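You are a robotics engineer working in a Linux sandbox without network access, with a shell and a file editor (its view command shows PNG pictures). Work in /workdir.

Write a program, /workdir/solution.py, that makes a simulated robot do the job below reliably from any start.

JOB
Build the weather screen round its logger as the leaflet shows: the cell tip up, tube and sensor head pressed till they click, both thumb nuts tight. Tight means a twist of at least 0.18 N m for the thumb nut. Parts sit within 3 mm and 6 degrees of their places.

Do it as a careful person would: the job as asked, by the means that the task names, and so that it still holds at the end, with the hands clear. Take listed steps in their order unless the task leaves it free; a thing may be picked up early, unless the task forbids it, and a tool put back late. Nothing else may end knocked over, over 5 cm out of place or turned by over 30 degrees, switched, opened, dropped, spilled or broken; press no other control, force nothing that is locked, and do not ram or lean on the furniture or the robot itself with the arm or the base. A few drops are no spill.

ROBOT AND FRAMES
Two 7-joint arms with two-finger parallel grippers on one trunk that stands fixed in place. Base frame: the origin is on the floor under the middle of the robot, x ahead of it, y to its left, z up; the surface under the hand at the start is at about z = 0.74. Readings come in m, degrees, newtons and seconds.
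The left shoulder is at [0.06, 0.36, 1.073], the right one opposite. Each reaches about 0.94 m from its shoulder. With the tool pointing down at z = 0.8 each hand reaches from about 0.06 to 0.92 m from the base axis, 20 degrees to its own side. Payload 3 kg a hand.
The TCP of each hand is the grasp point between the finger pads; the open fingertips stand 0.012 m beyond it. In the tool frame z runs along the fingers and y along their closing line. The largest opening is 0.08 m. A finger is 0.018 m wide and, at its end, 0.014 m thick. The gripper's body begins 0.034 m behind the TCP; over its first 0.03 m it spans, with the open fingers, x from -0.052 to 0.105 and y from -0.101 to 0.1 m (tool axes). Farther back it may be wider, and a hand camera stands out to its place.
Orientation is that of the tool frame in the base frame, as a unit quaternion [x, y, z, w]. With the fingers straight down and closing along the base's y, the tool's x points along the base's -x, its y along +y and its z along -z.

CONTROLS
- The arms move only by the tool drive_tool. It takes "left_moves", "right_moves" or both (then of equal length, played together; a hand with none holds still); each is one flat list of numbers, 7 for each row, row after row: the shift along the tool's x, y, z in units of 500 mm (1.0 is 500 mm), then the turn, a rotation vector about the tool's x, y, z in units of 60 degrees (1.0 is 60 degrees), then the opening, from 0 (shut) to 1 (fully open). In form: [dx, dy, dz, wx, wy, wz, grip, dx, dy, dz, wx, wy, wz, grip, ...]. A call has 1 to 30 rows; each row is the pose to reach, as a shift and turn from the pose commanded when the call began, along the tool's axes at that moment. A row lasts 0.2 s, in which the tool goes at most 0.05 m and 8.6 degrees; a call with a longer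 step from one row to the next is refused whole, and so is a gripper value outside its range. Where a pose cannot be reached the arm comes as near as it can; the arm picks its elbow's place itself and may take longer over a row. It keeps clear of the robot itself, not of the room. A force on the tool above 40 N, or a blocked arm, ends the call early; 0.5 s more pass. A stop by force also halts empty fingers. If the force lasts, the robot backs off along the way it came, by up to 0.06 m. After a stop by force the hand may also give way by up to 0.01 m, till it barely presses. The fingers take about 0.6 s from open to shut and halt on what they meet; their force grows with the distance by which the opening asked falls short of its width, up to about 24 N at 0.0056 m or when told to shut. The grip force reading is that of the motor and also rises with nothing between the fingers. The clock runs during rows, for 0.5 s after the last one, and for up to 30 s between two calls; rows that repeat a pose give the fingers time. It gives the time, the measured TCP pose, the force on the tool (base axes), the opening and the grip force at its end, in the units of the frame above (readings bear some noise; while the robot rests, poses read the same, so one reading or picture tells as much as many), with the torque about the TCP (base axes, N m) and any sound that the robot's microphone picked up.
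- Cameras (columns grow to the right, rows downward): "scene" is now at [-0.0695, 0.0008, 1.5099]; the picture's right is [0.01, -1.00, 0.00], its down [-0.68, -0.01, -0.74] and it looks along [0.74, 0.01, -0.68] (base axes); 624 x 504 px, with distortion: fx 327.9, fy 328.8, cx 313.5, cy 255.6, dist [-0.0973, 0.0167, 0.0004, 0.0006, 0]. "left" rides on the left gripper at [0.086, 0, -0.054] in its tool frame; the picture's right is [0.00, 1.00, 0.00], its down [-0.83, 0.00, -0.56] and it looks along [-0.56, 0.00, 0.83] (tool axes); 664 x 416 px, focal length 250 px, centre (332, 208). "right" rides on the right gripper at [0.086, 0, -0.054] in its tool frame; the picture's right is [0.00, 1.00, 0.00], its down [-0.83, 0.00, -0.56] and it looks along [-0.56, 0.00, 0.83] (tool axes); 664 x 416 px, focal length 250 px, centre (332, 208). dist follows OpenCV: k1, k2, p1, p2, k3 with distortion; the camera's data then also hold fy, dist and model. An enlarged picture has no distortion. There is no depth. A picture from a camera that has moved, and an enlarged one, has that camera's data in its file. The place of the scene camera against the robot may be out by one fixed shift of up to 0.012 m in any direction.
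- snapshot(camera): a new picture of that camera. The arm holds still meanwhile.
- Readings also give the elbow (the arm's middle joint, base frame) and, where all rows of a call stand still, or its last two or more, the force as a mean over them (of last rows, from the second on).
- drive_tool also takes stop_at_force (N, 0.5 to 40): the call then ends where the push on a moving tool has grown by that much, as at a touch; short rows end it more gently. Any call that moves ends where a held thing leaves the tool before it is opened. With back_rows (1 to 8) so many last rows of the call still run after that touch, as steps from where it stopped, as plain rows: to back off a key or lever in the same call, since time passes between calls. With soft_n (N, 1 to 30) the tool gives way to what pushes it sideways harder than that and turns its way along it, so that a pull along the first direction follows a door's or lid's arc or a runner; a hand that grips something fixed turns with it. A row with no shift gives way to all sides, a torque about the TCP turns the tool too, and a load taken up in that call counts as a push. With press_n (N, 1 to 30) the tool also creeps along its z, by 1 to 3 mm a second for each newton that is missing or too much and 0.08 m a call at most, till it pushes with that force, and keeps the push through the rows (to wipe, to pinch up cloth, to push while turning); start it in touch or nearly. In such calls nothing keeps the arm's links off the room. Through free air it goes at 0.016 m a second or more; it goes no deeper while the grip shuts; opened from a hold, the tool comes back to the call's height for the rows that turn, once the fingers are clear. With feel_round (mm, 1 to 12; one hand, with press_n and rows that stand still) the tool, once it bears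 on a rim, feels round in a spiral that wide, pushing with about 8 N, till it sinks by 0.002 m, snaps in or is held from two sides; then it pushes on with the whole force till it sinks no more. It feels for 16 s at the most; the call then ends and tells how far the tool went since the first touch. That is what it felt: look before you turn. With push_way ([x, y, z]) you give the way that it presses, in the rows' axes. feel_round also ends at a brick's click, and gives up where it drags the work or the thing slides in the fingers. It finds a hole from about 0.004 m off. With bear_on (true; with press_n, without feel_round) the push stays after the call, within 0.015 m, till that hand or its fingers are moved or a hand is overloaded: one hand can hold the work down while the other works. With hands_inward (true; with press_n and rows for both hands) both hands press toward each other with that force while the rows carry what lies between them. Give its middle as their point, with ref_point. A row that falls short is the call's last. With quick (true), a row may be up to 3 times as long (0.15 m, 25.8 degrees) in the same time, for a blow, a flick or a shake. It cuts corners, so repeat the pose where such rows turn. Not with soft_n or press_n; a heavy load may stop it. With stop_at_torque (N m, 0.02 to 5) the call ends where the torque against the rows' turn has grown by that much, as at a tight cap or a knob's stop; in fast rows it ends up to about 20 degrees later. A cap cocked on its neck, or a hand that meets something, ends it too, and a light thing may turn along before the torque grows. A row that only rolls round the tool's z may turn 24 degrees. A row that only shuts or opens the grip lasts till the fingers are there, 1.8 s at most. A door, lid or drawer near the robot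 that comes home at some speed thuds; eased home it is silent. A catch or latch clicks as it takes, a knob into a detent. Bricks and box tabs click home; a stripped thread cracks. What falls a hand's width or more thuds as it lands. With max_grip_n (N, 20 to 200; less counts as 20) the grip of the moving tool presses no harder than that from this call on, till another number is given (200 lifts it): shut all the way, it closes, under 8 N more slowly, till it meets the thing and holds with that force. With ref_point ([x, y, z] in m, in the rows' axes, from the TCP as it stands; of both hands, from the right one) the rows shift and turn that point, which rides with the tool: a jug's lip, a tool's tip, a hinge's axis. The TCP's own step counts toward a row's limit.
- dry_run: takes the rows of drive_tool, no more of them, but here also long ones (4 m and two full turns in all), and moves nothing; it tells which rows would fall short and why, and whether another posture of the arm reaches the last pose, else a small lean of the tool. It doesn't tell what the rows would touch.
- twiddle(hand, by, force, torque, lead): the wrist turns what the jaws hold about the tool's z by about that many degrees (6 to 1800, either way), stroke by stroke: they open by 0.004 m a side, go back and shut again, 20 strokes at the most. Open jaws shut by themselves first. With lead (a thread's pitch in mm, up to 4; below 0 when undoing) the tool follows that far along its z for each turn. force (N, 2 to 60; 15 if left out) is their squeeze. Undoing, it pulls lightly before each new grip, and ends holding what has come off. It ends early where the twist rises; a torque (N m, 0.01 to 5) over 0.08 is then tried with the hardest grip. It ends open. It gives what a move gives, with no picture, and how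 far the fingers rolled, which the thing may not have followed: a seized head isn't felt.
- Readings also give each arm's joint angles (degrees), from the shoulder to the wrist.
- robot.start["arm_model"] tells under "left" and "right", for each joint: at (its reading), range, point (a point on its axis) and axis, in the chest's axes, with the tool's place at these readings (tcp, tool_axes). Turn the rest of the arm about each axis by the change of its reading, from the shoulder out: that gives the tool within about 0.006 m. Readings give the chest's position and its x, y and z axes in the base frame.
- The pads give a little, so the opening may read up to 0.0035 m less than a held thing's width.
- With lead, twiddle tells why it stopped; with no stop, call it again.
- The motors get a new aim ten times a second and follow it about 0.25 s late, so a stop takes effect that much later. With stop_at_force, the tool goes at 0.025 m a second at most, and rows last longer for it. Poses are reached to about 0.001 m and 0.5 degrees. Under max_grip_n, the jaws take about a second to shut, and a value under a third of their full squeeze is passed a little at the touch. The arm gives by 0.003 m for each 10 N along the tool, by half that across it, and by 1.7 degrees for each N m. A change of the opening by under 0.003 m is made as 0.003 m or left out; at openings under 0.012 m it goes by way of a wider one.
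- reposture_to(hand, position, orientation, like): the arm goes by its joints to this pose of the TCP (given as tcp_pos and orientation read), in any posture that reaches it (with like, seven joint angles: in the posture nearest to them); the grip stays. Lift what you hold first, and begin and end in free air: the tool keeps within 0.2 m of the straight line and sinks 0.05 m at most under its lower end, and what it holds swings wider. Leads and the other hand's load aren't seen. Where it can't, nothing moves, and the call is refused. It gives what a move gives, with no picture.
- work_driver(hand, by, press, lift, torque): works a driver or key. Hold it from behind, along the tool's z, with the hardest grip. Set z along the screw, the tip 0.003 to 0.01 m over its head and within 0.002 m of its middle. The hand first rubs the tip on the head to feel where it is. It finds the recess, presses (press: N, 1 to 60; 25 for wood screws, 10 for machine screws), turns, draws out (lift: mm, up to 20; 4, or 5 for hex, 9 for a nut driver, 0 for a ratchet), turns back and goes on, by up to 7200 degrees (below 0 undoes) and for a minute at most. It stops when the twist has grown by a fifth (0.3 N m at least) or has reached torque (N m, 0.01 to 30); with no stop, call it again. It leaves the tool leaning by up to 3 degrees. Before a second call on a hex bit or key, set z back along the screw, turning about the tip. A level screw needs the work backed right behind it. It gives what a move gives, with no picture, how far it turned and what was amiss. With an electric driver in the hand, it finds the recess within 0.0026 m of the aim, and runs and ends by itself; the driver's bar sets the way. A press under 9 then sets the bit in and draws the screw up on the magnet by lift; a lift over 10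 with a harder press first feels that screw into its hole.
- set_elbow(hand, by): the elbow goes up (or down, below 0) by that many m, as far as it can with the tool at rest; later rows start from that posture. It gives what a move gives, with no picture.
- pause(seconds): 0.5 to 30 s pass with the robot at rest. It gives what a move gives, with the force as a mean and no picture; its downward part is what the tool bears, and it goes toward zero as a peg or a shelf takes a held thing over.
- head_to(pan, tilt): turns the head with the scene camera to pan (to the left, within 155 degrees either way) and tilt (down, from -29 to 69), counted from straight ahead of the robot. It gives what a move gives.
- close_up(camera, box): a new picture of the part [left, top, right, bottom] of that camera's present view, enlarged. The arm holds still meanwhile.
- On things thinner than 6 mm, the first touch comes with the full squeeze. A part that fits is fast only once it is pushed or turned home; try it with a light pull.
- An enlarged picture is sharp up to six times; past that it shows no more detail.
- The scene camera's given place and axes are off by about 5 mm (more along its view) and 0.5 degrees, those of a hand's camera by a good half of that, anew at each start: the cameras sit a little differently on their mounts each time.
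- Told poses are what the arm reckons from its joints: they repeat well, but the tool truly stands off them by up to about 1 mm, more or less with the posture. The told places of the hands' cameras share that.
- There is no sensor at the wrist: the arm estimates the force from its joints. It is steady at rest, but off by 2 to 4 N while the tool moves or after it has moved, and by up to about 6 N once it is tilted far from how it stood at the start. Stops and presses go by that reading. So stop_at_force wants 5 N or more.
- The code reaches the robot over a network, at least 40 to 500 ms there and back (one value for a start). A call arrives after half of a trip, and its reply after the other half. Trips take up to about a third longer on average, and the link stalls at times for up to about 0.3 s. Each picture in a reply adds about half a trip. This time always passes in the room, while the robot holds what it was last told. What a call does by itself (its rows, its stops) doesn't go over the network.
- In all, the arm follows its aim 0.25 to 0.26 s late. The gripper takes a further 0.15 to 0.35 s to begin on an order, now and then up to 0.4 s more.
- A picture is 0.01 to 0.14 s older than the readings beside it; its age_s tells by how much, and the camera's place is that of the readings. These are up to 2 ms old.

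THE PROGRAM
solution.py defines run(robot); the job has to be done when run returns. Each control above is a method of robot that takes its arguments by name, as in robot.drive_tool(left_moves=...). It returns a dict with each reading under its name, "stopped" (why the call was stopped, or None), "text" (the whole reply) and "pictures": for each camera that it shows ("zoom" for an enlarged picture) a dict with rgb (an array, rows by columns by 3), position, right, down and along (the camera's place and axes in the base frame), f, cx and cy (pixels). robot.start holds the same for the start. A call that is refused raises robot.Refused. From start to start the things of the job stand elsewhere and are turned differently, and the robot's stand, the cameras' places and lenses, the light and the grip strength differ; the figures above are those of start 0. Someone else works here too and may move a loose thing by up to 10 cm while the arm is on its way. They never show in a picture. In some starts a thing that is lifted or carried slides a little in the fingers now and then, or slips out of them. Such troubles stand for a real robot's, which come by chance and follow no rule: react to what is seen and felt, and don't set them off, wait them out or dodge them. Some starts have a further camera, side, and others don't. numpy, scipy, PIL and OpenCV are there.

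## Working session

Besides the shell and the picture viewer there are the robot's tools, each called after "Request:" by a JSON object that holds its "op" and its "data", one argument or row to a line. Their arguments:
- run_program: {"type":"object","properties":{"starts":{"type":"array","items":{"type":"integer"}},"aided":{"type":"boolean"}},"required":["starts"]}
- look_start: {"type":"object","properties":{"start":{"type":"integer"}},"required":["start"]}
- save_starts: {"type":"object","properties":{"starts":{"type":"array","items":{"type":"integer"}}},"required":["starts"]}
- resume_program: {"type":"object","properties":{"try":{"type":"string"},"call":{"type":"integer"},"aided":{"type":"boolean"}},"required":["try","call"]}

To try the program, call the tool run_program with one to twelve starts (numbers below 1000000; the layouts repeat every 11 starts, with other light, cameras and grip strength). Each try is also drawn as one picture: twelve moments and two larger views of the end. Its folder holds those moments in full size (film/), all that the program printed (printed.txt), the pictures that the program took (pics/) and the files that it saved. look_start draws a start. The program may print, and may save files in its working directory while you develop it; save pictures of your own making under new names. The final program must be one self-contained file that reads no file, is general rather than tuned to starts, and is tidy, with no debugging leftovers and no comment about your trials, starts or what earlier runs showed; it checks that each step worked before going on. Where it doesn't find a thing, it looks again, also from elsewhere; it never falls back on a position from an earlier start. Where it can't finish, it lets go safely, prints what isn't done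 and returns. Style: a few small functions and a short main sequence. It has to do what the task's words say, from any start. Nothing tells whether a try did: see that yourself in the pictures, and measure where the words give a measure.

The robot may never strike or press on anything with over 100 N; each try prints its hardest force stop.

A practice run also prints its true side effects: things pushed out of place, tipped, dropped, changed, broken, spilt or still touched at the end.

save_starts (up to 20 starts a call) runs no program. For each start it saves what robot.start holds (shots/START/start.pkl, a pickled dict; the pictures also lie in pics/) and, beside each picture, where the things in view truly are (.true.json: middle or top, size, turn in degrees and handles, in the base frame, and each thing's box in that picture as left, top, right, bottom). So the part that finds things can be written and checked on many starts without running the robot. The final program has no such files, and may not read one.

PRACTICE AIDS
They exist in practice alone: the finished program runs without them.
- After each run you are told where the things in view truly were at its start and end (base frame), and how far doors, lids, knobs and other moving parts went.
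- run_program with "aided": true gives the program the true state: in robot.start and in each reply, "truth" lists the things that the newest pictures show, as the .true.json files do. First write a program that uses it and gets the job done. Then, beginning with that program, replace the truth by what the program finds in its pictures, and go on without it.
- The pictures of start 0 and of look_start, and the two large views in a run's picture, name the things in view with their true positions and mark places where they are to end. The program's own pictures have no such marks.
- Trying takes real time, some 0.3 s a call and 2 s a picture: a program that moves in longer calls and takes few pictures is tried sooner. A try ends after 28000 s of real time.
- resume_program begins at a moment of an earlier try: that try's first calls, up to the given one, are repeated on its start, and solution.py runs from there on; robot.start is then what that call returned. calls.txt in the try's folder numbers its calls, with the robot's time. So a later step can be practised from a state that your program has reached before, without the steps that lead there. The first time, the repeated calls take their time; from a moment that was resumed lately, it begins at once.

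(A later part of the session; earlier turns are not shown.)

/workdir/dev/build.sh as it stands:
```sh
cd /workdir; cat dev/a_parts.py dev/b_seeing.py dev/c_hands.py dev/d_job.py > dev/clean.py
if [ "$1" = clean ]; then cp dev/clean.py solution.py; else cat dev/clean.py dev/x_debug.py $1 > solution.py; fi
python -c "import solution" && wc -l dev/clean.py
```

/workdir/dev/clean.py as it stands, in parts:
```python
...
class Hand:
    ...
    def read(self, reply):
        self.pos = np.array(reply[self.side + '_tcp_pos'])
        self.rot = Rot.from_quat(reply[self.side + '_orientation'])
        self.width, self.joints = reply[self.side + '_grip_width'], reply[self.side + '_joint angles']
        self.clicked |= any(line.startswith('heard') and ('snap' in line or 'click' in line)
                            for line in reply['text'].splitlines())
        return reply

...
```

View /workdir/tmp/a.png

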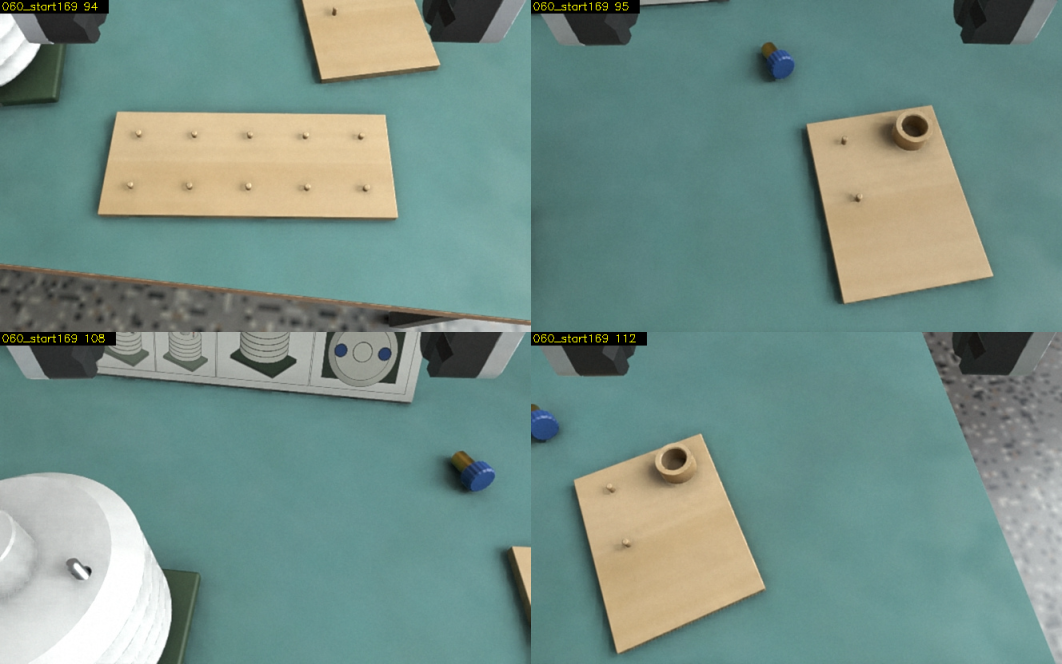

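```bash
cd /workdir && for f in a_parts c_hands d_job; do diff dev/v057/$f.py dev/$f.py | grep '^>' | cut -c3-; echo ----; done | head -130; python - <<'EOF'
import ast, re
src = open('/workdir/dev/clean.py').read(); tree = ast.parse(src)
names = [n.name for n in ast.walk(tree) if isinstance(n, (ast.FunctionDef, ast.ClassDef))] + [t.id for n in tree.body if isinstance(n, ast.Assign) for t in ast.walk(n.targets[0]) if isinstance(t, ast.Name)]
print([n for n in names if len(re.findall(r'\b' + n + r'\b', src)) < 2])
EOF
```

```text
        self.tipping = np.arctan2(self.rz[1, 0], self.surface[:, 2].mean()) / DEG
    def lean(self):
        return np.arccos(np.clip(self.axis[2], -1, 1)) / DEG

    @property
        return self.lean < 26
        return self.lean < 3.6
        grip, closing, along = GRIPS[self.kind], rot.apply(Y), rot.apply(Z)
        point = self.world(0.75 * self.solid.height * Z)
        offsets = self.surface - point
        between = offsets[abs(offsets @ np.cross(closing, Z)) < 15 * MM] @ closing
        point += closing * (between.min() + between.max()) / 2
        point += along / along[2] * max(self.extent(Z)[0] + FINGERTIPS - point[2], 0)
        return point, np.ptp(between) + 12 * MM
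----
    def part_at(self, pos, rot):
        """The held part with the tool at that pose."""
        return self.held.at(pos + rot.apply(self.held.pos), rot * self.held.rot)

        return self.part_at(self.pos, self.rot)

    def let_go(self, wider):
        above = self.pos + 0.04 * Z
        self.grip(max(self.width, GRIPS[self.held.kind].width * MM) + wider)
        self.move(above, within=5 * MM)
----
        """The cost, the TCP's place and the opening to take the part: if need be with the edges of the pads,
        and a fallen tube also by its lower half."""
        shifts = [mm * np.cross(rot.apply(Y), Z) for mm in (0, 5, -5)]
        for shift in shifts + [-mm * part.axis for mm in (25, 50) if part.kind == 'tube' and not part.upright]:
            cost = self.strain(hand, rot, pos + shift * MM, opening, points, 14 * MM)
                return cost + min(np.linalg.norm(shift), 15), pos + shift * MM, opening
        One that is hemmed in may be taken askew, a short one also by its ends."""
        asides = (0, 12, -12, 24, -24) + ((36, -36, 48, -48) if part.kind == 'tube' else (90, 78, 102))
            lean = min(part.at(part.pos, pointing(0, last) * rot.inv() * part.rot).lean for last in (28, -50))
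            yield self.grasp(hand, rot, part, points)[0] + lean / 2 + 15 * askew, rot, None
        width = GRIPS[part.kind].width * MM
        if not width - 3 * MM < hand.width < (width + 3 * MM if part.upright else opening - 8 * MM):
        hand.let_go(GRIPS[hand.held.kind].take * MM)
        """Ways to let the held part go over that place: best low and well short of tipping, or else on its side
        so that a better hold can be had."""
        points, opening = self.obstacles(self.loose + [self.base], place), hand.width + GRIPS[hand.held.kind].take * MM
        leans = {pitch: hand.part_at(place, pointing(0, pitch)).lean for pitch in range(-70, 56, 2)}
        flat = min(range(-44, 23, 2), key=lambda pitch: abs(leans[pitch] - 90))
        steep = [pitch for pitch, lean in leans.items() if lean < hand.held.solid.tipping]
        for yaw, pitch in itertools.product(range(-90, 91, 30), [flat] + steep):
            rot = pointing(yaw, pitch)
            hanging, depth = -hand.part_at(0 * Z, rot).extent(Z)[0], hand_depth(rot, opening) + 5 * MM
            pos, part = place + max(hanging, depth) * Z, hand.part_at(place + hanging * Z, rot)
            if pitch != flat:
                yield cost + 80 * (part.lean / part.solid.tipping) ** 4 + 3 * max(depth - hanging, 0) / MM, pos, rot
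            elif cost < np.inf:
                yield cost + 35 + min(60, *(way[0] for way in self.ways_up(hand, part, points))), pos, rot
        places = bare_places(self.view_of(hand, (0.64, 0.15)), self.table)
        places = places[::1 + len(places) // 24]
        ways = [way for place in places for way in self.ways_down(hand, place) if way[0] < np.inf]
        hand.let_go(GRIPS[step.kind].leave * MM)
    def caught(self, step):
        """The plate of this step, if both cameras see it hanging on the rods short of home."""
        part, way = self.base.seat(step, (step.home + step.mouth) / 2), (step.mouth - step.home) / 2
        views = [self.look(hand, part.middle, 0.2) for hand in self.hands]
        self.anchor(views, RODS, self.base.seat(step))
        part = search(views, part, steps_over(z=(way, 2), rx=(24, 3), ry=(24, 3)), 2, [self.base])
        part, quality = refine(views, part, [2, 2, 3, 3, 3, 0], [self.base])
        return part if quality > 0.5 and part.pos[2] > self.base.seat(step).pos[2] + 2 * MM else None

    def ways_to_nudge(self, part, home):
        """Ways to bring shut fingertips down on the plate's high side, to just over its height at home."""
        points = self.obstacles(self.loose + [self.base], part.pos)
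        turns = range(-90, 91, 15)
        for hand, aside, yaw, pitch in itertools.product(self.hands, turns, turns, range(20, 51, 10)):
            rot, out = pointing(yaw, pitch), turn(Z, heading(-part.axis) + aside).apply(X)
            pos = home.pos + 53 * MM * out + (PLATE_TOP + 2 * MM) * Z - rot.apply(6 * X + 12 * Z) * MM
            yield self.strain(hand, rot, pos, 0, points) + (aside / 20) ** 2, hand, pos, rot

    def free(self, step):
        """Nudges a plate that has caught on the rods till it slides home."""
        for _ in range(3):
            part = self.caught(step)
            if not part:
                return
            cost, hand, pos, rot = min(self.ways_to_nudge(part, self.base.seat(step)), key=lambda way: way[0])
            if cost < np.inf:
                self.park(self.other(hand))
                self.travel(hand, np.r_[pos[:2], part.extent(Z)[1] + 20 * MM], rot, 0)
                hand.lower(hand.pos[2] - pos[2], 2 * MM, force=15)
                self.watch(hand)
                self.watch(self.other(hand))
        raise Setback(f'the {step.kind} has caught on the rods')

        if step.kind in WIDE:
            self.free(step)
----
['run']
```

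```bash
cd /workdir && sh dev/build.sh clean && wc -l solution.py && python -m py_compile solution.py && grep -n "open(\|pickle\|imwrite\|log(" solution.py | head
```

```text
1327 dev/clean.py
1327 solution.py
291:        self.log = np.log(self.image + 10) - np.float32(white)
```

```bash
cd /workdir && sed -n 1,460p solution.py
```

```text
"""Builds the weather screen round its logger.

Every part is a turned solid of known profile. The hand cameras find it by its colour and measure it
by fitting its outline: on the table, in the fingers, and again once it is in place. While one hand
sets a part, the other watches from the side. Lengths are in metres, tables in millimetres.
"""
import contextlib
import itertools
from collections import namedtuple
from functools import cached_property, partial

import cv2
import numpy as np
from scipy.optimize import least_squares
from scipy.spatial.distance import cdist
from scipy.spatial.transform import Rotation as Rot

MM = 0.001
DEG = np.pi / 180
X, Y, Z = np.eye(3)
LEVEL = Rot.identity()


class Setback(Exception):
    """A step did not work out."""


class Blocked(Setback):
    """An arm fell short of its pose."""


def unit(v):
    return v / np.maximum(np.linalg.norm(v, axis=-1, keepdims=True), 1e-12)


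def turn(axis, degrees):
    return Rot.from_rotvec(axis * degrees * DEG)


def heading(v):
    return np.arctan2(v[1], v[0]) / DEG


def round_z(count):
    """So many level directions, evenly spread."""
    a = np.linspace(0, 2 * np.pi, count, endpoint=False)
    return np.c_[np.cos(a), np.sin(a), 0 * a]


def lattice(xs, ys, zs):
    return np.array(list(itertools.product(xs, ys, zs)))


def span(a, b):
    """Level distance between two points."""
    return float(np.hypot(a[0] - b[0], a[1] - b[1]))


def half_turn(degrees):
    """The same line's angle, between -90 and 90 degrees."""
    return (degrees + 90) % 180 - 90


# ---------------------------------------------------------------- the parts

class Solid:
    """A turned solid. The profile (r, z) runs out along the bottom, up the wall and in along the top;
    creases are the numbers of those corners that show as lines also inside the outline, and stripes
    the heights of lines on its wall, which show where that is seen squarely from near by."""

    def __init__(self, profile, creases=(), stripes=()):
        self.rz, self.creases, self.stripes = np.array(profile, float) * MM, creases, stripes
        step = np.roll(self.rz, -1, 0) - self.rz
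        self.normals = unit(np.c_[step[:, 1], -step[:, 0]])
        self.radius, self.height = self.rz.max(0)
        self.grid = np.zeros((int(self.height * 1e4) + 4, int(self.radius * 1e4) + 3), np.uint8)
        cv2.fillPoly(self.grid, [np.rint(self.rz * 1e4 + [0, 1]).astype(np.int32)], 1)
        corners = zip(self.rz, self.rz[1:])
        line = np.concatenate([np.linspace(a, b, int(np.linalg.norm(b - a) * 200) + 2)[1:] for a, b in corners])
        self.surface = np.concatenate([round_z(int(r * 1200) + 8) * r + z * Z for r, z in line])
        self.tipping = np.arctan2(self.rz[1, 0], self.surface[:, 2].mean()) / DEG

    def contains(self, p):
        row = np.clip(p[..., 2] * 1e4 + 1.5, 0, self.grid.shape[0] - 1).astype(int)
        col = np.clip(np.hypot(p[..., 0], p[..., 1]) * 1e4, 0, self.grid.shape[1] - 1).astype(int)
        return self.grid[row, col] > 0

    def edges(self, eye):
        """Rows of (point, tangent, outward normal) on the lines that show from the eye."""
        far, ahead = np.hypot(eye[0], eye[1]), np.arctan2(eye[1], eye[0])
        rows = []
        for k, (r, z) in enumerate(self.rz):
            (r2, z2), pair = self.rz[(k + 1) % len(self.rz)], self.normals[[k - 1, k]]
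            if r > 0:
                a = np.linspace(0, 2 * np.pi, int(np.clip(r * 5000, 16, 90)), endpoint=False)
                facing = pair[:, :1] * (far * np.cos(a) - r) + pair[:, 1:] * (eye[2] - z) > 0
                convex = pair[0, 0] * pair[1, 1] > pair[0, 1] * pair[1, 0]
                a = ahead + a[(facing[0] != facing[1]) & convex | facing.all(0) & (k in self.creases)]
                out, (nr, nz) = np.c_[np.cos(a), np.sin(a), 0 * a], unit(pair.sum(0))
                rows.append(np.stack([out * r + z * Z, np.cross(Z, out), out * nr + nz * Z], 1))
            nr, nz = pair[1]
            count = min(int(np.hypot(r2 - r, z2 - z) / MM), 50)
            cosine = (r - nz / nr * (eye[2] - z)) / max(far, 1e-6) if nr > 0.1 else 2
            if abs(cosine) < 1 and count > 1:
                a = ahead + np.repeat([1, -1], count) * np.arccos(cosine)
                s = np.tile((np.arange(count) + 0.5) / count, 2)[:, None]
                out = np.c_[np.cos(a), np.sin(a), 0 * a]
                along = out * (r2 - r) + (z2 - z) * Z
                rows.append(np.stack([out * r + z * Z + s * along, unit(along), out * nr + nz * Z], 1))
        a = np.linspace(-1, 1, 21)
        a = ahead + a[(np.cos(a) * far > 0.7 * np.linalg.norm(eye)) & (far < 0.2)]
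        out = np.c_[np.cos(a), np.sin(a), 0 * a]
        rows += [np.stack([out * self.radius + z * MM * Z, np.cross(Z, out), out], 1) for z in self.stripes]
        return np.concatenate(rows)


TABLE = 0.74  # about where its top is, till that has been measured
BOARD = 9 * MM  # the thickness of the boards that hold the small parts
ROD_X, ROD_TOP, DISC_TOP = 43 * MM, 136.5 * MM, 31 * MM  # on the base, from the middle of its foot
PLATE_TOP = 14.6 * MM  # the flat of a plate, that is, of a ring or the roof
SKIRT = [(53, 12.2), (65, 0), (67.6, 0), (67.6, 1), (54.2, 14.6)]
ROD = Solid([(0, 0), (3, 0), (3, 88), (3, 104), (1.9, 105.5), (0, 105.5)])
FOOT = lattice(np.linspace(-74, 74, 31), np.linspace(-55, 55, 23), [10]) * MM
SOLIDS = {
    'base': Solid([(0, 28.3), (56, 28.3), (56, 31), (15, 31), (15, 52.5), (10.7, 52.5), (10.7, 31), (0, 31)]),
    'ring': Solid([(25.7, 12.2)] + SKIRT + [(28.6, 14.6), (28.6, 23.4), (25.7, 23.4)], creases=(5,)),
    'roof': Solid([(0, 12.2)] + SKIRT + [(19.2, 14.6), (19.2, 38), (0, 38)], creases=(5,)),
    'spacer': Solid([(0, 0), (6.5, 0), (7, 0.5), (7, 15.5), (6.5, 16), (0, 16)]),
    'tube': Solid([(0, 0), (8.9, 0), (10, 1.1), (10, 30), (10, 43.8), (10, 82.7), (12.7, 82.7), (12.7, 86.2),
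                   (10, 86.2), (10, 94), (0, 94)], creases=(3, 4)),
    'cell': Solid([(0, 0), (6.5, 0), (7.25, 0.8), (7.25, 23.3), (6.2, 24.3), (0, 24.3)]),
    'head': Solid([(0, 0), (13, 0), (13.4, 0.4), (13.4, 22.2), (12.4, 23.2), (0, 23.2)], stripes=(10.8, 13.8, 16.8)),
    'nut': Solid([(0, 0), (7.5, 0), (7.5, 23.4), (12.2, 23.4), (12.8, 24), (12.8, 36), (11.8, 37), (0, 37)]),
}
# Each part's colour, and the height (mm) at which it shows best.
LOOKS = {'base': ('white', 31), 'ring': ('white', 13), 'roof': ('white', 13), 'spacer': ('grey', 12),
         'head': ('grey', 20), 'cell': ('violet', 20), 'tube': ('orange', 85), 'nut': ('blue', 34)}
# Colours as logarithms: lightness against the table, red against green, blue against green.
TINTS = [('grey', (-1.0, 0, -0.02)), ('grey', (-0.15, 0, 0.02)), ('violet', (-0.45, 0.22, 0.3)),
         ('blue', (-0.4, -0.33, 0.45)), ('orange', (-0.7, 0.6, -0.62)), ('white', (0.45, 0, 0)),
         ('board', (0.1, 0.17, -0.24)), ('table', (-0.2, -0.3, 0))]
# How a part is held, in mm: the TCP's height over its bottom, the width between the fingers, and how much
# wider they open to take it and to leave it.
Grip = namedtuple('Grip', 'height width take leave')
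GRIPS = {'spacer': Grip(18, 13, 18, 5.5), 'ring': Grip(28, 56, 20, 11), 'roof': Grip(39, 37.5, 22, 9),
         'tube': Grip(101.8, 19, 20, 9), 'cell': Grip(29.3, 13.5, 18, 10), 'head': Grip(25, 26, 18, 10),
         'nut': Grip(38, 24.5, 15, 11)}
FINGERTIPS = 15 * MM  # the least height of the TCP over what a part lies on
# The leaflet, in mm from the middle of the base's bottom: each part's place along the rods' line, and the
# height of its bottom where it begins to go on, where it is let go, and where it is home.
Step = namedtuple('Step', 'kind x mouth leave home')
STOREY, RODS = 18.3, (-43, 43)


def spacers(storey):
    home = 31 + STOREY * storey
    return [Step('spacer', x, 136.5, max(home + 14, 96.5), home) for x in RODS]


def plate(kind, storey):
    home = 35 + STOREY * storey
    return [Step(kind, 0, 124.3, max(home, 85.5), home)]


LEAFLET = [step for storey in range(4) for step in spacers(storey) + plate('ring', storey)]
LEAFLET += [Step('tube', 0, 52.5, 31, 31), Step('cell', 0, 125, 111, 111), Step('head', 0, 135.3, 117.5, 117.5)]
LEAFLET += spacers(4) + plate('roof', 4) + [Step('nut', x, 136.5, 129, 129) for x in RODS]
TIGHT_NUTS = [Step('nut', x, 129, 122.8, 122.8) for x in RODS]
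LEAD, TWIST = 1.0, 0.26  # the thread's pitch in mm, and the twist in N m to which the nuts are taken
CLICKING, WIDE = {'tube', 'head'}, {'base', 'ring', 'roof'}


class Thing:
    """A part at a pose: pos is the middle of its bottom, and its x runs through the rods' holes.
    Its pieces are solids at their offsets; the base gains one for each part that is put on."""

    def __init__(self, kind, pos, rot=LEVEL, pieces=None):
        self.kind, self.pos, self.rot, self.solid = kind, np.array(pos, float), rot, SOLIDS[kind]
        rods = [(ROD, side * ROD_X * X + DISC_TOP * Z) for side in (1, -1) if kind == 'base']
        self.pieces = pieces or [(self.solid, 0 * Z)] + rods
        self.wide = kind in WIDE

    @property
    def axis(self):
        return self.rot.apply(Z)

    @property
    def yaw(self):
        return heading(self.rot.apply(X))

    @property
    def top(self):
        return max(at[2] + solid.height for solid, at in self.pieces)

    @property
    def lean(self):
        return np.arccos(np.clip(self.axis[2], -1, 1)) / DEG

    @property
    def upright(self):
        return self.lean < 26

    @property
    def plumb(self):
        return self.lean < 3.6

    @property
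    def middle(self):
        return self.world(self.solid.height / 2 * Z)

    @property
    def pivot(self):
        """The point just under its top, about which it would turn in the fingers."""
        return self.world((self.solid.height - 4 * MM) * Z)

    @property
    def field(self):
        """How much a close-up of it has to show."""
        return max(self.solid.height + 45 * MM, 2.2 * self.solid.radius)

    @property
    def surface(self):
        """Points all over it, about 5 mm apart."""
        points = [solid.surface + at for solid, at in self.pieces]
        return self.world(np.concatenate(points + [FOOT] * (self.kind == 'base')))

    def extent(self, way):
        """The least and the most that its points measure along that direction."""
        r, z = self.solid.rz.T
        along, across = (self.pos + np.outer(z, self.axis)) @ way, r * np.linalg.norm(np.cross(self.axis, way))
        return (along - across).min(), (along + across).max()

    def grasp(self, rot):
        """Where the TCP goes, and how wide the fingers open, to take it with the tool turned so."""
        grip, closing, along = GRIPS[self.kind], rot.apply(Y), rot.apply(Z)
        if self.upright:
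            return self.world(grip.height * MM * Z), (grip.width + grip.take) * MM
        point = self.world(0.75 * self.solid.height * Z)
        offsets = self.surface - point
        between = offsets[abs(offsets @ np.cross(closing, Z)) < 15 * MM] @ closing
        point += closing * (between.min() + between.max()) / 2
        point += along / along[2] * max(self.extent(Z)[0] + FINGERTIPS - point[2], 0)
        return point, np.ptp(between) + 12 * MM

    def world(self, local):
        return self.pos + local @ self.rot.as_matrix().T

    def local(self, points):
        return (points - self.pos) @ self.rot.as_matrix()

    def at(self, pos, rot):
        return Thing(self.kind, pos, rot, self.pieces)

    def seat(self, step, height=None):
        """The part of that step on it, at that height (mm) or else home."""
        return Thing(step.kind, self.world(np.array([step.x, 0, height or step.home]) * MM), self.rot)

    def posts(self, *places):
        """Only its slim pieces at these places (mm) along its x."""
        slim = [(solid, at) for solid, at in self.pieces if solid.radius < 0.02 and round(at[0] / MM) in places]
        return Thing(self.kind, self.pos, self.rot, slim)

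    def moved(self, step, axes=LEVEL):
        """Shifted by step[:3] and turned about its pivot by step[3:], both along the given axes."""
        spin = Rot.from_rotvec(axes.apply(step[3:]))
        return self.at(self.pivot + axes.apply(step[:3]) + spin.apply(self.pos - self.pivot), spin * self.rot)

    def overlaps(self, other):
        """Whether the two are too near to be different things; a plate may lie partly on another."""
        share = 0.25 if {self.kind, other.kind} <= {'ring', 'roof'} else 0.7
        return span(self.middle, other.middle) < share * (self.solid.radius + other.solid.radius)

    def contains(self, points):
        local = self.local(points)
        return np.any([solid.contains(local - at) for solid, at in self.pieces], 0)

    def edges(self, eye):
        return np.concatenate([solid.edges(self.local(eye) - at) + [at, 0 * Z, 0 * Z] for solid, at in self.pieces])


# ---------------------------------------------------------------- seeing

class View:
    """A hand camera's picture. mount is how that camera sits off its told place (shift, turn);
    hands are the (position, orientation, boxes) of what stands in its way; white is its colour cast."""

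    def __init__(self, picture, mount=np.zeros(6), hands=(), white=np.zeros(3)):
        self.picture, self.hands, self.f = picture, hands, picture['f']
        self.centre = np.array([picture['cx'], picture['cy']]) - 0.5
        self.image = cv2.GaussianBlur(picture['rgb'].astype(np.float32), (0, 0), 0.7)
        self.log = np.log(self.image + 10) - np.float32(white)
        self.told = Rot.from_matrix(np.array([picture[k] for k in ('right', 'down', 'along')]).T)
        self.remount(mount)

    def remount(self, mount):
        self.eye = self.picture['position'] + self.told.apply(mount[:3])
        self.axes = (self.told * Rot.from_rotvec(mount[3:])).as_matrix()

    @property
    def frame(self):
        """Axes with z along the middle line of sight and a level x."""
        ahead = unit(self.axes @ [*(np.array(self.image.shape[1::-1]) / 2 - self.centre), self.f])
        across = unit(np.cross(ahead, Z))
        return Rot.from_matrix(np.c_[across, np.cross(ahead, across), ahead])

    def project(self, points):
        q = (points - self.eye) @ self.axes
        return q[..., :2] / np.maximum(q[..., 2:], 0.005) * self.f + self.centre

    def plane(self, height, step):
        """Rows of points on a level square that lies round the camera's axis at that height."""
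        middle = self.eye + self.axes[:, 2] * (height - self.eye[2]) / self.axes[2, 2]
        offsets = np.arange(-0.3, 0.3, step)
        return middle + offsets[:, None] * X + offsets[:, None, None] * Y

    def scale(self, point):
        """Pixels to a millimetre at that point."""
        return self.f * MM / max((point - self.eye) @ self.axes[:, 2], 0.02)

    @cached_property
    def tints(self):
        """For each pixel, the number of the nearest colour in TINTS."""
        red, green, blue = self.log.transpose(2, 0, 1)
        table = red - green <= np.percentile(red - green, 25)
        colour = np.stack([green - np.median(green[table]), red - green, blue - green], -1)
        return np.argmin([np.linalg.norm((colour - tint) * [0.5, 1, 1], axis=-1) for _, tint in TINTS], 0)

    def mask(self, colour):
        return np.float32([name == colour for name, _ in TINTS])[self.tints]

    def frames(self, uv):
        return ((uv > 3) & (uv < np.array(self.image.shape[1::-1]) - 4)).all(-1)

    def shows(self, points):
        """Whether the points lie in the picture, with no hand in front of them."""
        shown = self.frames(self.project(points))
        for pos, rot, boxes in self.hands:
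            eye, rays = rot.inv().apply(self.eye - pos), (points - self.eye) @ rot.as_matrix() + 1e-9
            for low, high in boxes:
                a, b = (low - eye) / rays, (high - eye) / rays
                enter, leave = np.minimum(a, b).max(-1), np.maximum(a, b).min(-1)
                shown &= (enter > leave) | (enter < 0) | (enter > 1)
        return shown


def sample(image, uv):
    grid = uv.astype(np.float32).reshape(-1, uv.shape[-2], 2)
    values = cv2.remap(image, grid, None, cv2.INTER_LINEAR, borderMode=cv2.BORDER_REPLICATE)
    return values.reshape(uv.shape[:-1] + image.shape[2:])


def outline(view, thing, others=()):
    """The thing's lines that nothing hides: points in its own axes, and their normals in the picture."""
    local, tangent, outward = thing.edges(view.eye).transpose(1, 0, 2)
    start = thing.world(local + 0.4 * MM * outward)
    keep = view.shows(start)
    rays = start[keep, None] + unit(view.eye - start[keep])[:, None] * np.arange(1, 140, 1.5)[:, None] * MM
    near = [t for t in (thing, *others) if span(t.pos, thing.pos) < 0.2]
    keep[keep] = ~np.any([t.contains(rays).any(1) for t in near], 0)
    along = unit(view.project(thing.world(local + 1e-4 * tangent)) - view.project(thing.world(local)))
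    return local[keep], along[keep, ::-1] * [1, -1]


def steps_over(**ranges):
    """All combinations of shifts (x, y, z, in mm) and turns (rx, ry, rz, in degrees), each (limit, step)."""
    values = []
    for name, size in zip(('x', 'y', 'z', 'rx', 'ry', 'rz'), (MM,) * 3 + (DEG,) * 3):
        limit, step = ranges.get(name, (0, 1))
        values.append(np.arange(-limit, limit + step / 2, step) * size)
    return np.array(list(itertools.product(*values)))


def search(views, thing, steps, coarse, others=(), axes=LEVEL):
    """Of the given steps (shift, turn), the one that lays the thing's outline best on the pictures."""
    spins = Rot.from_rotvec(axes.apply(steps[:, 3:])).as_matrix().transpose(0, 2, 1)
    pivots = (thing.pivot + axes.apply(steps[:, :3]))[:, None]
    score = -0.03 * ((steps / (steps.max(0) + 1e-9)) ** 2).sum(1)
    for view in views:
        local, normal = (a[::1 + len(a) // 250] for a in outline(view, thing, others))
        if len(local) > 7:
            uv = view.project((thing.world(local) - thing.pivot) @ spins + pivots)
            width = max(1.0, 0.7 * coarse * view.scale(thing.pivot))
            smooth = cv2.GaussianBlur(view.log, (0, 0), width / 2)
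            change = np.linalg.norm(sample(smooth, uv + width * normal) - sample(smooth, uv - width * normal), axis=-1)
            score += (np.tanh(change / 0.5) * view.frames(uv)).sum(1) / max(len(local), 80)
    return thing.moved(steps[score.argmax()], axes)


def match(view, thing, lines, reach):
    """The picture's edges within reach pixels of the thing's lines, as (point, normal, pixel)."""
    local, normal = lines
    uv, s = view.project(thing.world(local)), np.arange(-reach - 1.5, reach + 1.6, 0.5)
    across = uv[:, None] + s[:, None] * normal[:, None]
    beside = (normal[:, ::-1] * [1, -1])[:, None]
    colour = np.mean([sample(view.image, across + k * beside) for k in (-1.5, 0, 1.5)], 0)
    slope, s = np.linalg.norm(colour[:, 4:] - colour[:, :-4], axis=2), s[3:-3]
    before, here, after = slope[:, :-2], slope[:, 1:-1], slope[:, 2:]
    peaks = here * (here >= before) * (here >= after) * (here > 9)
    pick = np.arange(len(uv)), (peaks * np.exp(-(s / reach) ** 2)).argmax(1)
    bend = np.minimum(before[pick] - 2 * here[pick] + after[pick], -1e-6)
    offset = s[pick[1]] + 0.25 * (before[pick] - after[pick]) / bend
    found = (peaks[pick] > 0) & view.frames(uv)
    return local[found], normal[found], (uv + offset[:, None] * normal)[found]


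def misfit(view, thing, edges):
    local, normal, seen = edges
    return ((view.project(thing.world(local)) - seen) * normal).sum(1)


def tempered(errors, scale):
    """Errors whose squares grow only slowly beyond scale, so that stray edges count little."""
    return np.sign(errors) * np.sqrt(np.log1p((errors / scale) ** 2))


def refine(views, thing, slack, others=(), axes=LEVEL):
    """Fits the outline; slack is how far (3 in mm, 3 in degrees) the pose may be out along the axes.
    Gives the thing and the share of its outline that lies on edges."""
    slack, x = np.array(slack) * np.repeat([MM, DEG], 3), np.zeros(6)
    sights = [(v, outline(v, thing, others), v.scale(thing.pivot)) for v in views]
    sights = [sight for sight in sights if len(sight[1][0]) > 11]
    if not sights:
        return thing, 0.0
    for mm in (2.0, 1.2, 0.7, 0.4, 0.4):
        reaches = [max(mm * pixels, 1 + 1.5 * mm) for _, _, pixels in sights]
        found = [(view, match(view, thing.moved(x * slack, axes), lines, reach), reach, len(lines[0]))
                 for (view, lines, _), reach in zip(sights, reaches)]

        def errors(x):
            trial = thing.moved(x * slack, axes)
            return np.concatenate([x] + [
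                tempered(misfit(view, trial, edges), reach / 3) * mm * np.sqrt(250 / max(count, 50))
                for view, edges, reach, count in found])
        x = least_squares(errors, x, max_nfev=10).x
    thing = thing.moved(x * slack, axes)
    good = sum((abs(misfit(view, thing, edges)) < reach / 2).sum() for view, edges, reach, _ in found)
    return thing, good / sum(count for *_, count in found)


def best(fits):
    return max(fits, key=lambda fit: fit[1], default=(None, 0))


def blobs(view, kind, ground, height=None):
    """Places on the ground over which, at that height, the picture has the colour and size of the kind."""
    radius, colour, height = SOLIDS[kind].radius, LOOKS[kind][0], height or LOOKS[kind][1] * MM
    plane = view.plane(ground, radius / 5) + height * Z
    ink = cv2.GaussianBlur(view.mask(colour), (0, 0), view.scale(plane.mean((0, 1))) * radius / MM / 10)
    ink, seen = sample(ink, view.project(plane)), np.float32(view.shows(plane))
    r = np.hypot(*np.mgrid[-9:10, -9:10]) / 5

    def mean(kernel):
        kernel = np.float32(kernel / kernel.sum())
        cover = cv2.filter2D(seen, -1, kernel)
        return cv2.filter2D(ink * seen, -1, kernel) / np.maximum(cover, 0.01), cover
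    (inner, cover), (outer, _) = mean((r < 0.95) & (r >= 0.4 * (radius > 0.03))), mean((r > 1.15) & (r < 1.8))
    contrast = (inner - outer) * (cover > 0.8)
    peaks = (contrast >= cv2.dilate(contrast, np.ones((7, 7)))) & (contrast > 0.35)
    return plane[peaks][np.argsort(-contrast[peaks])] - height * Z
```

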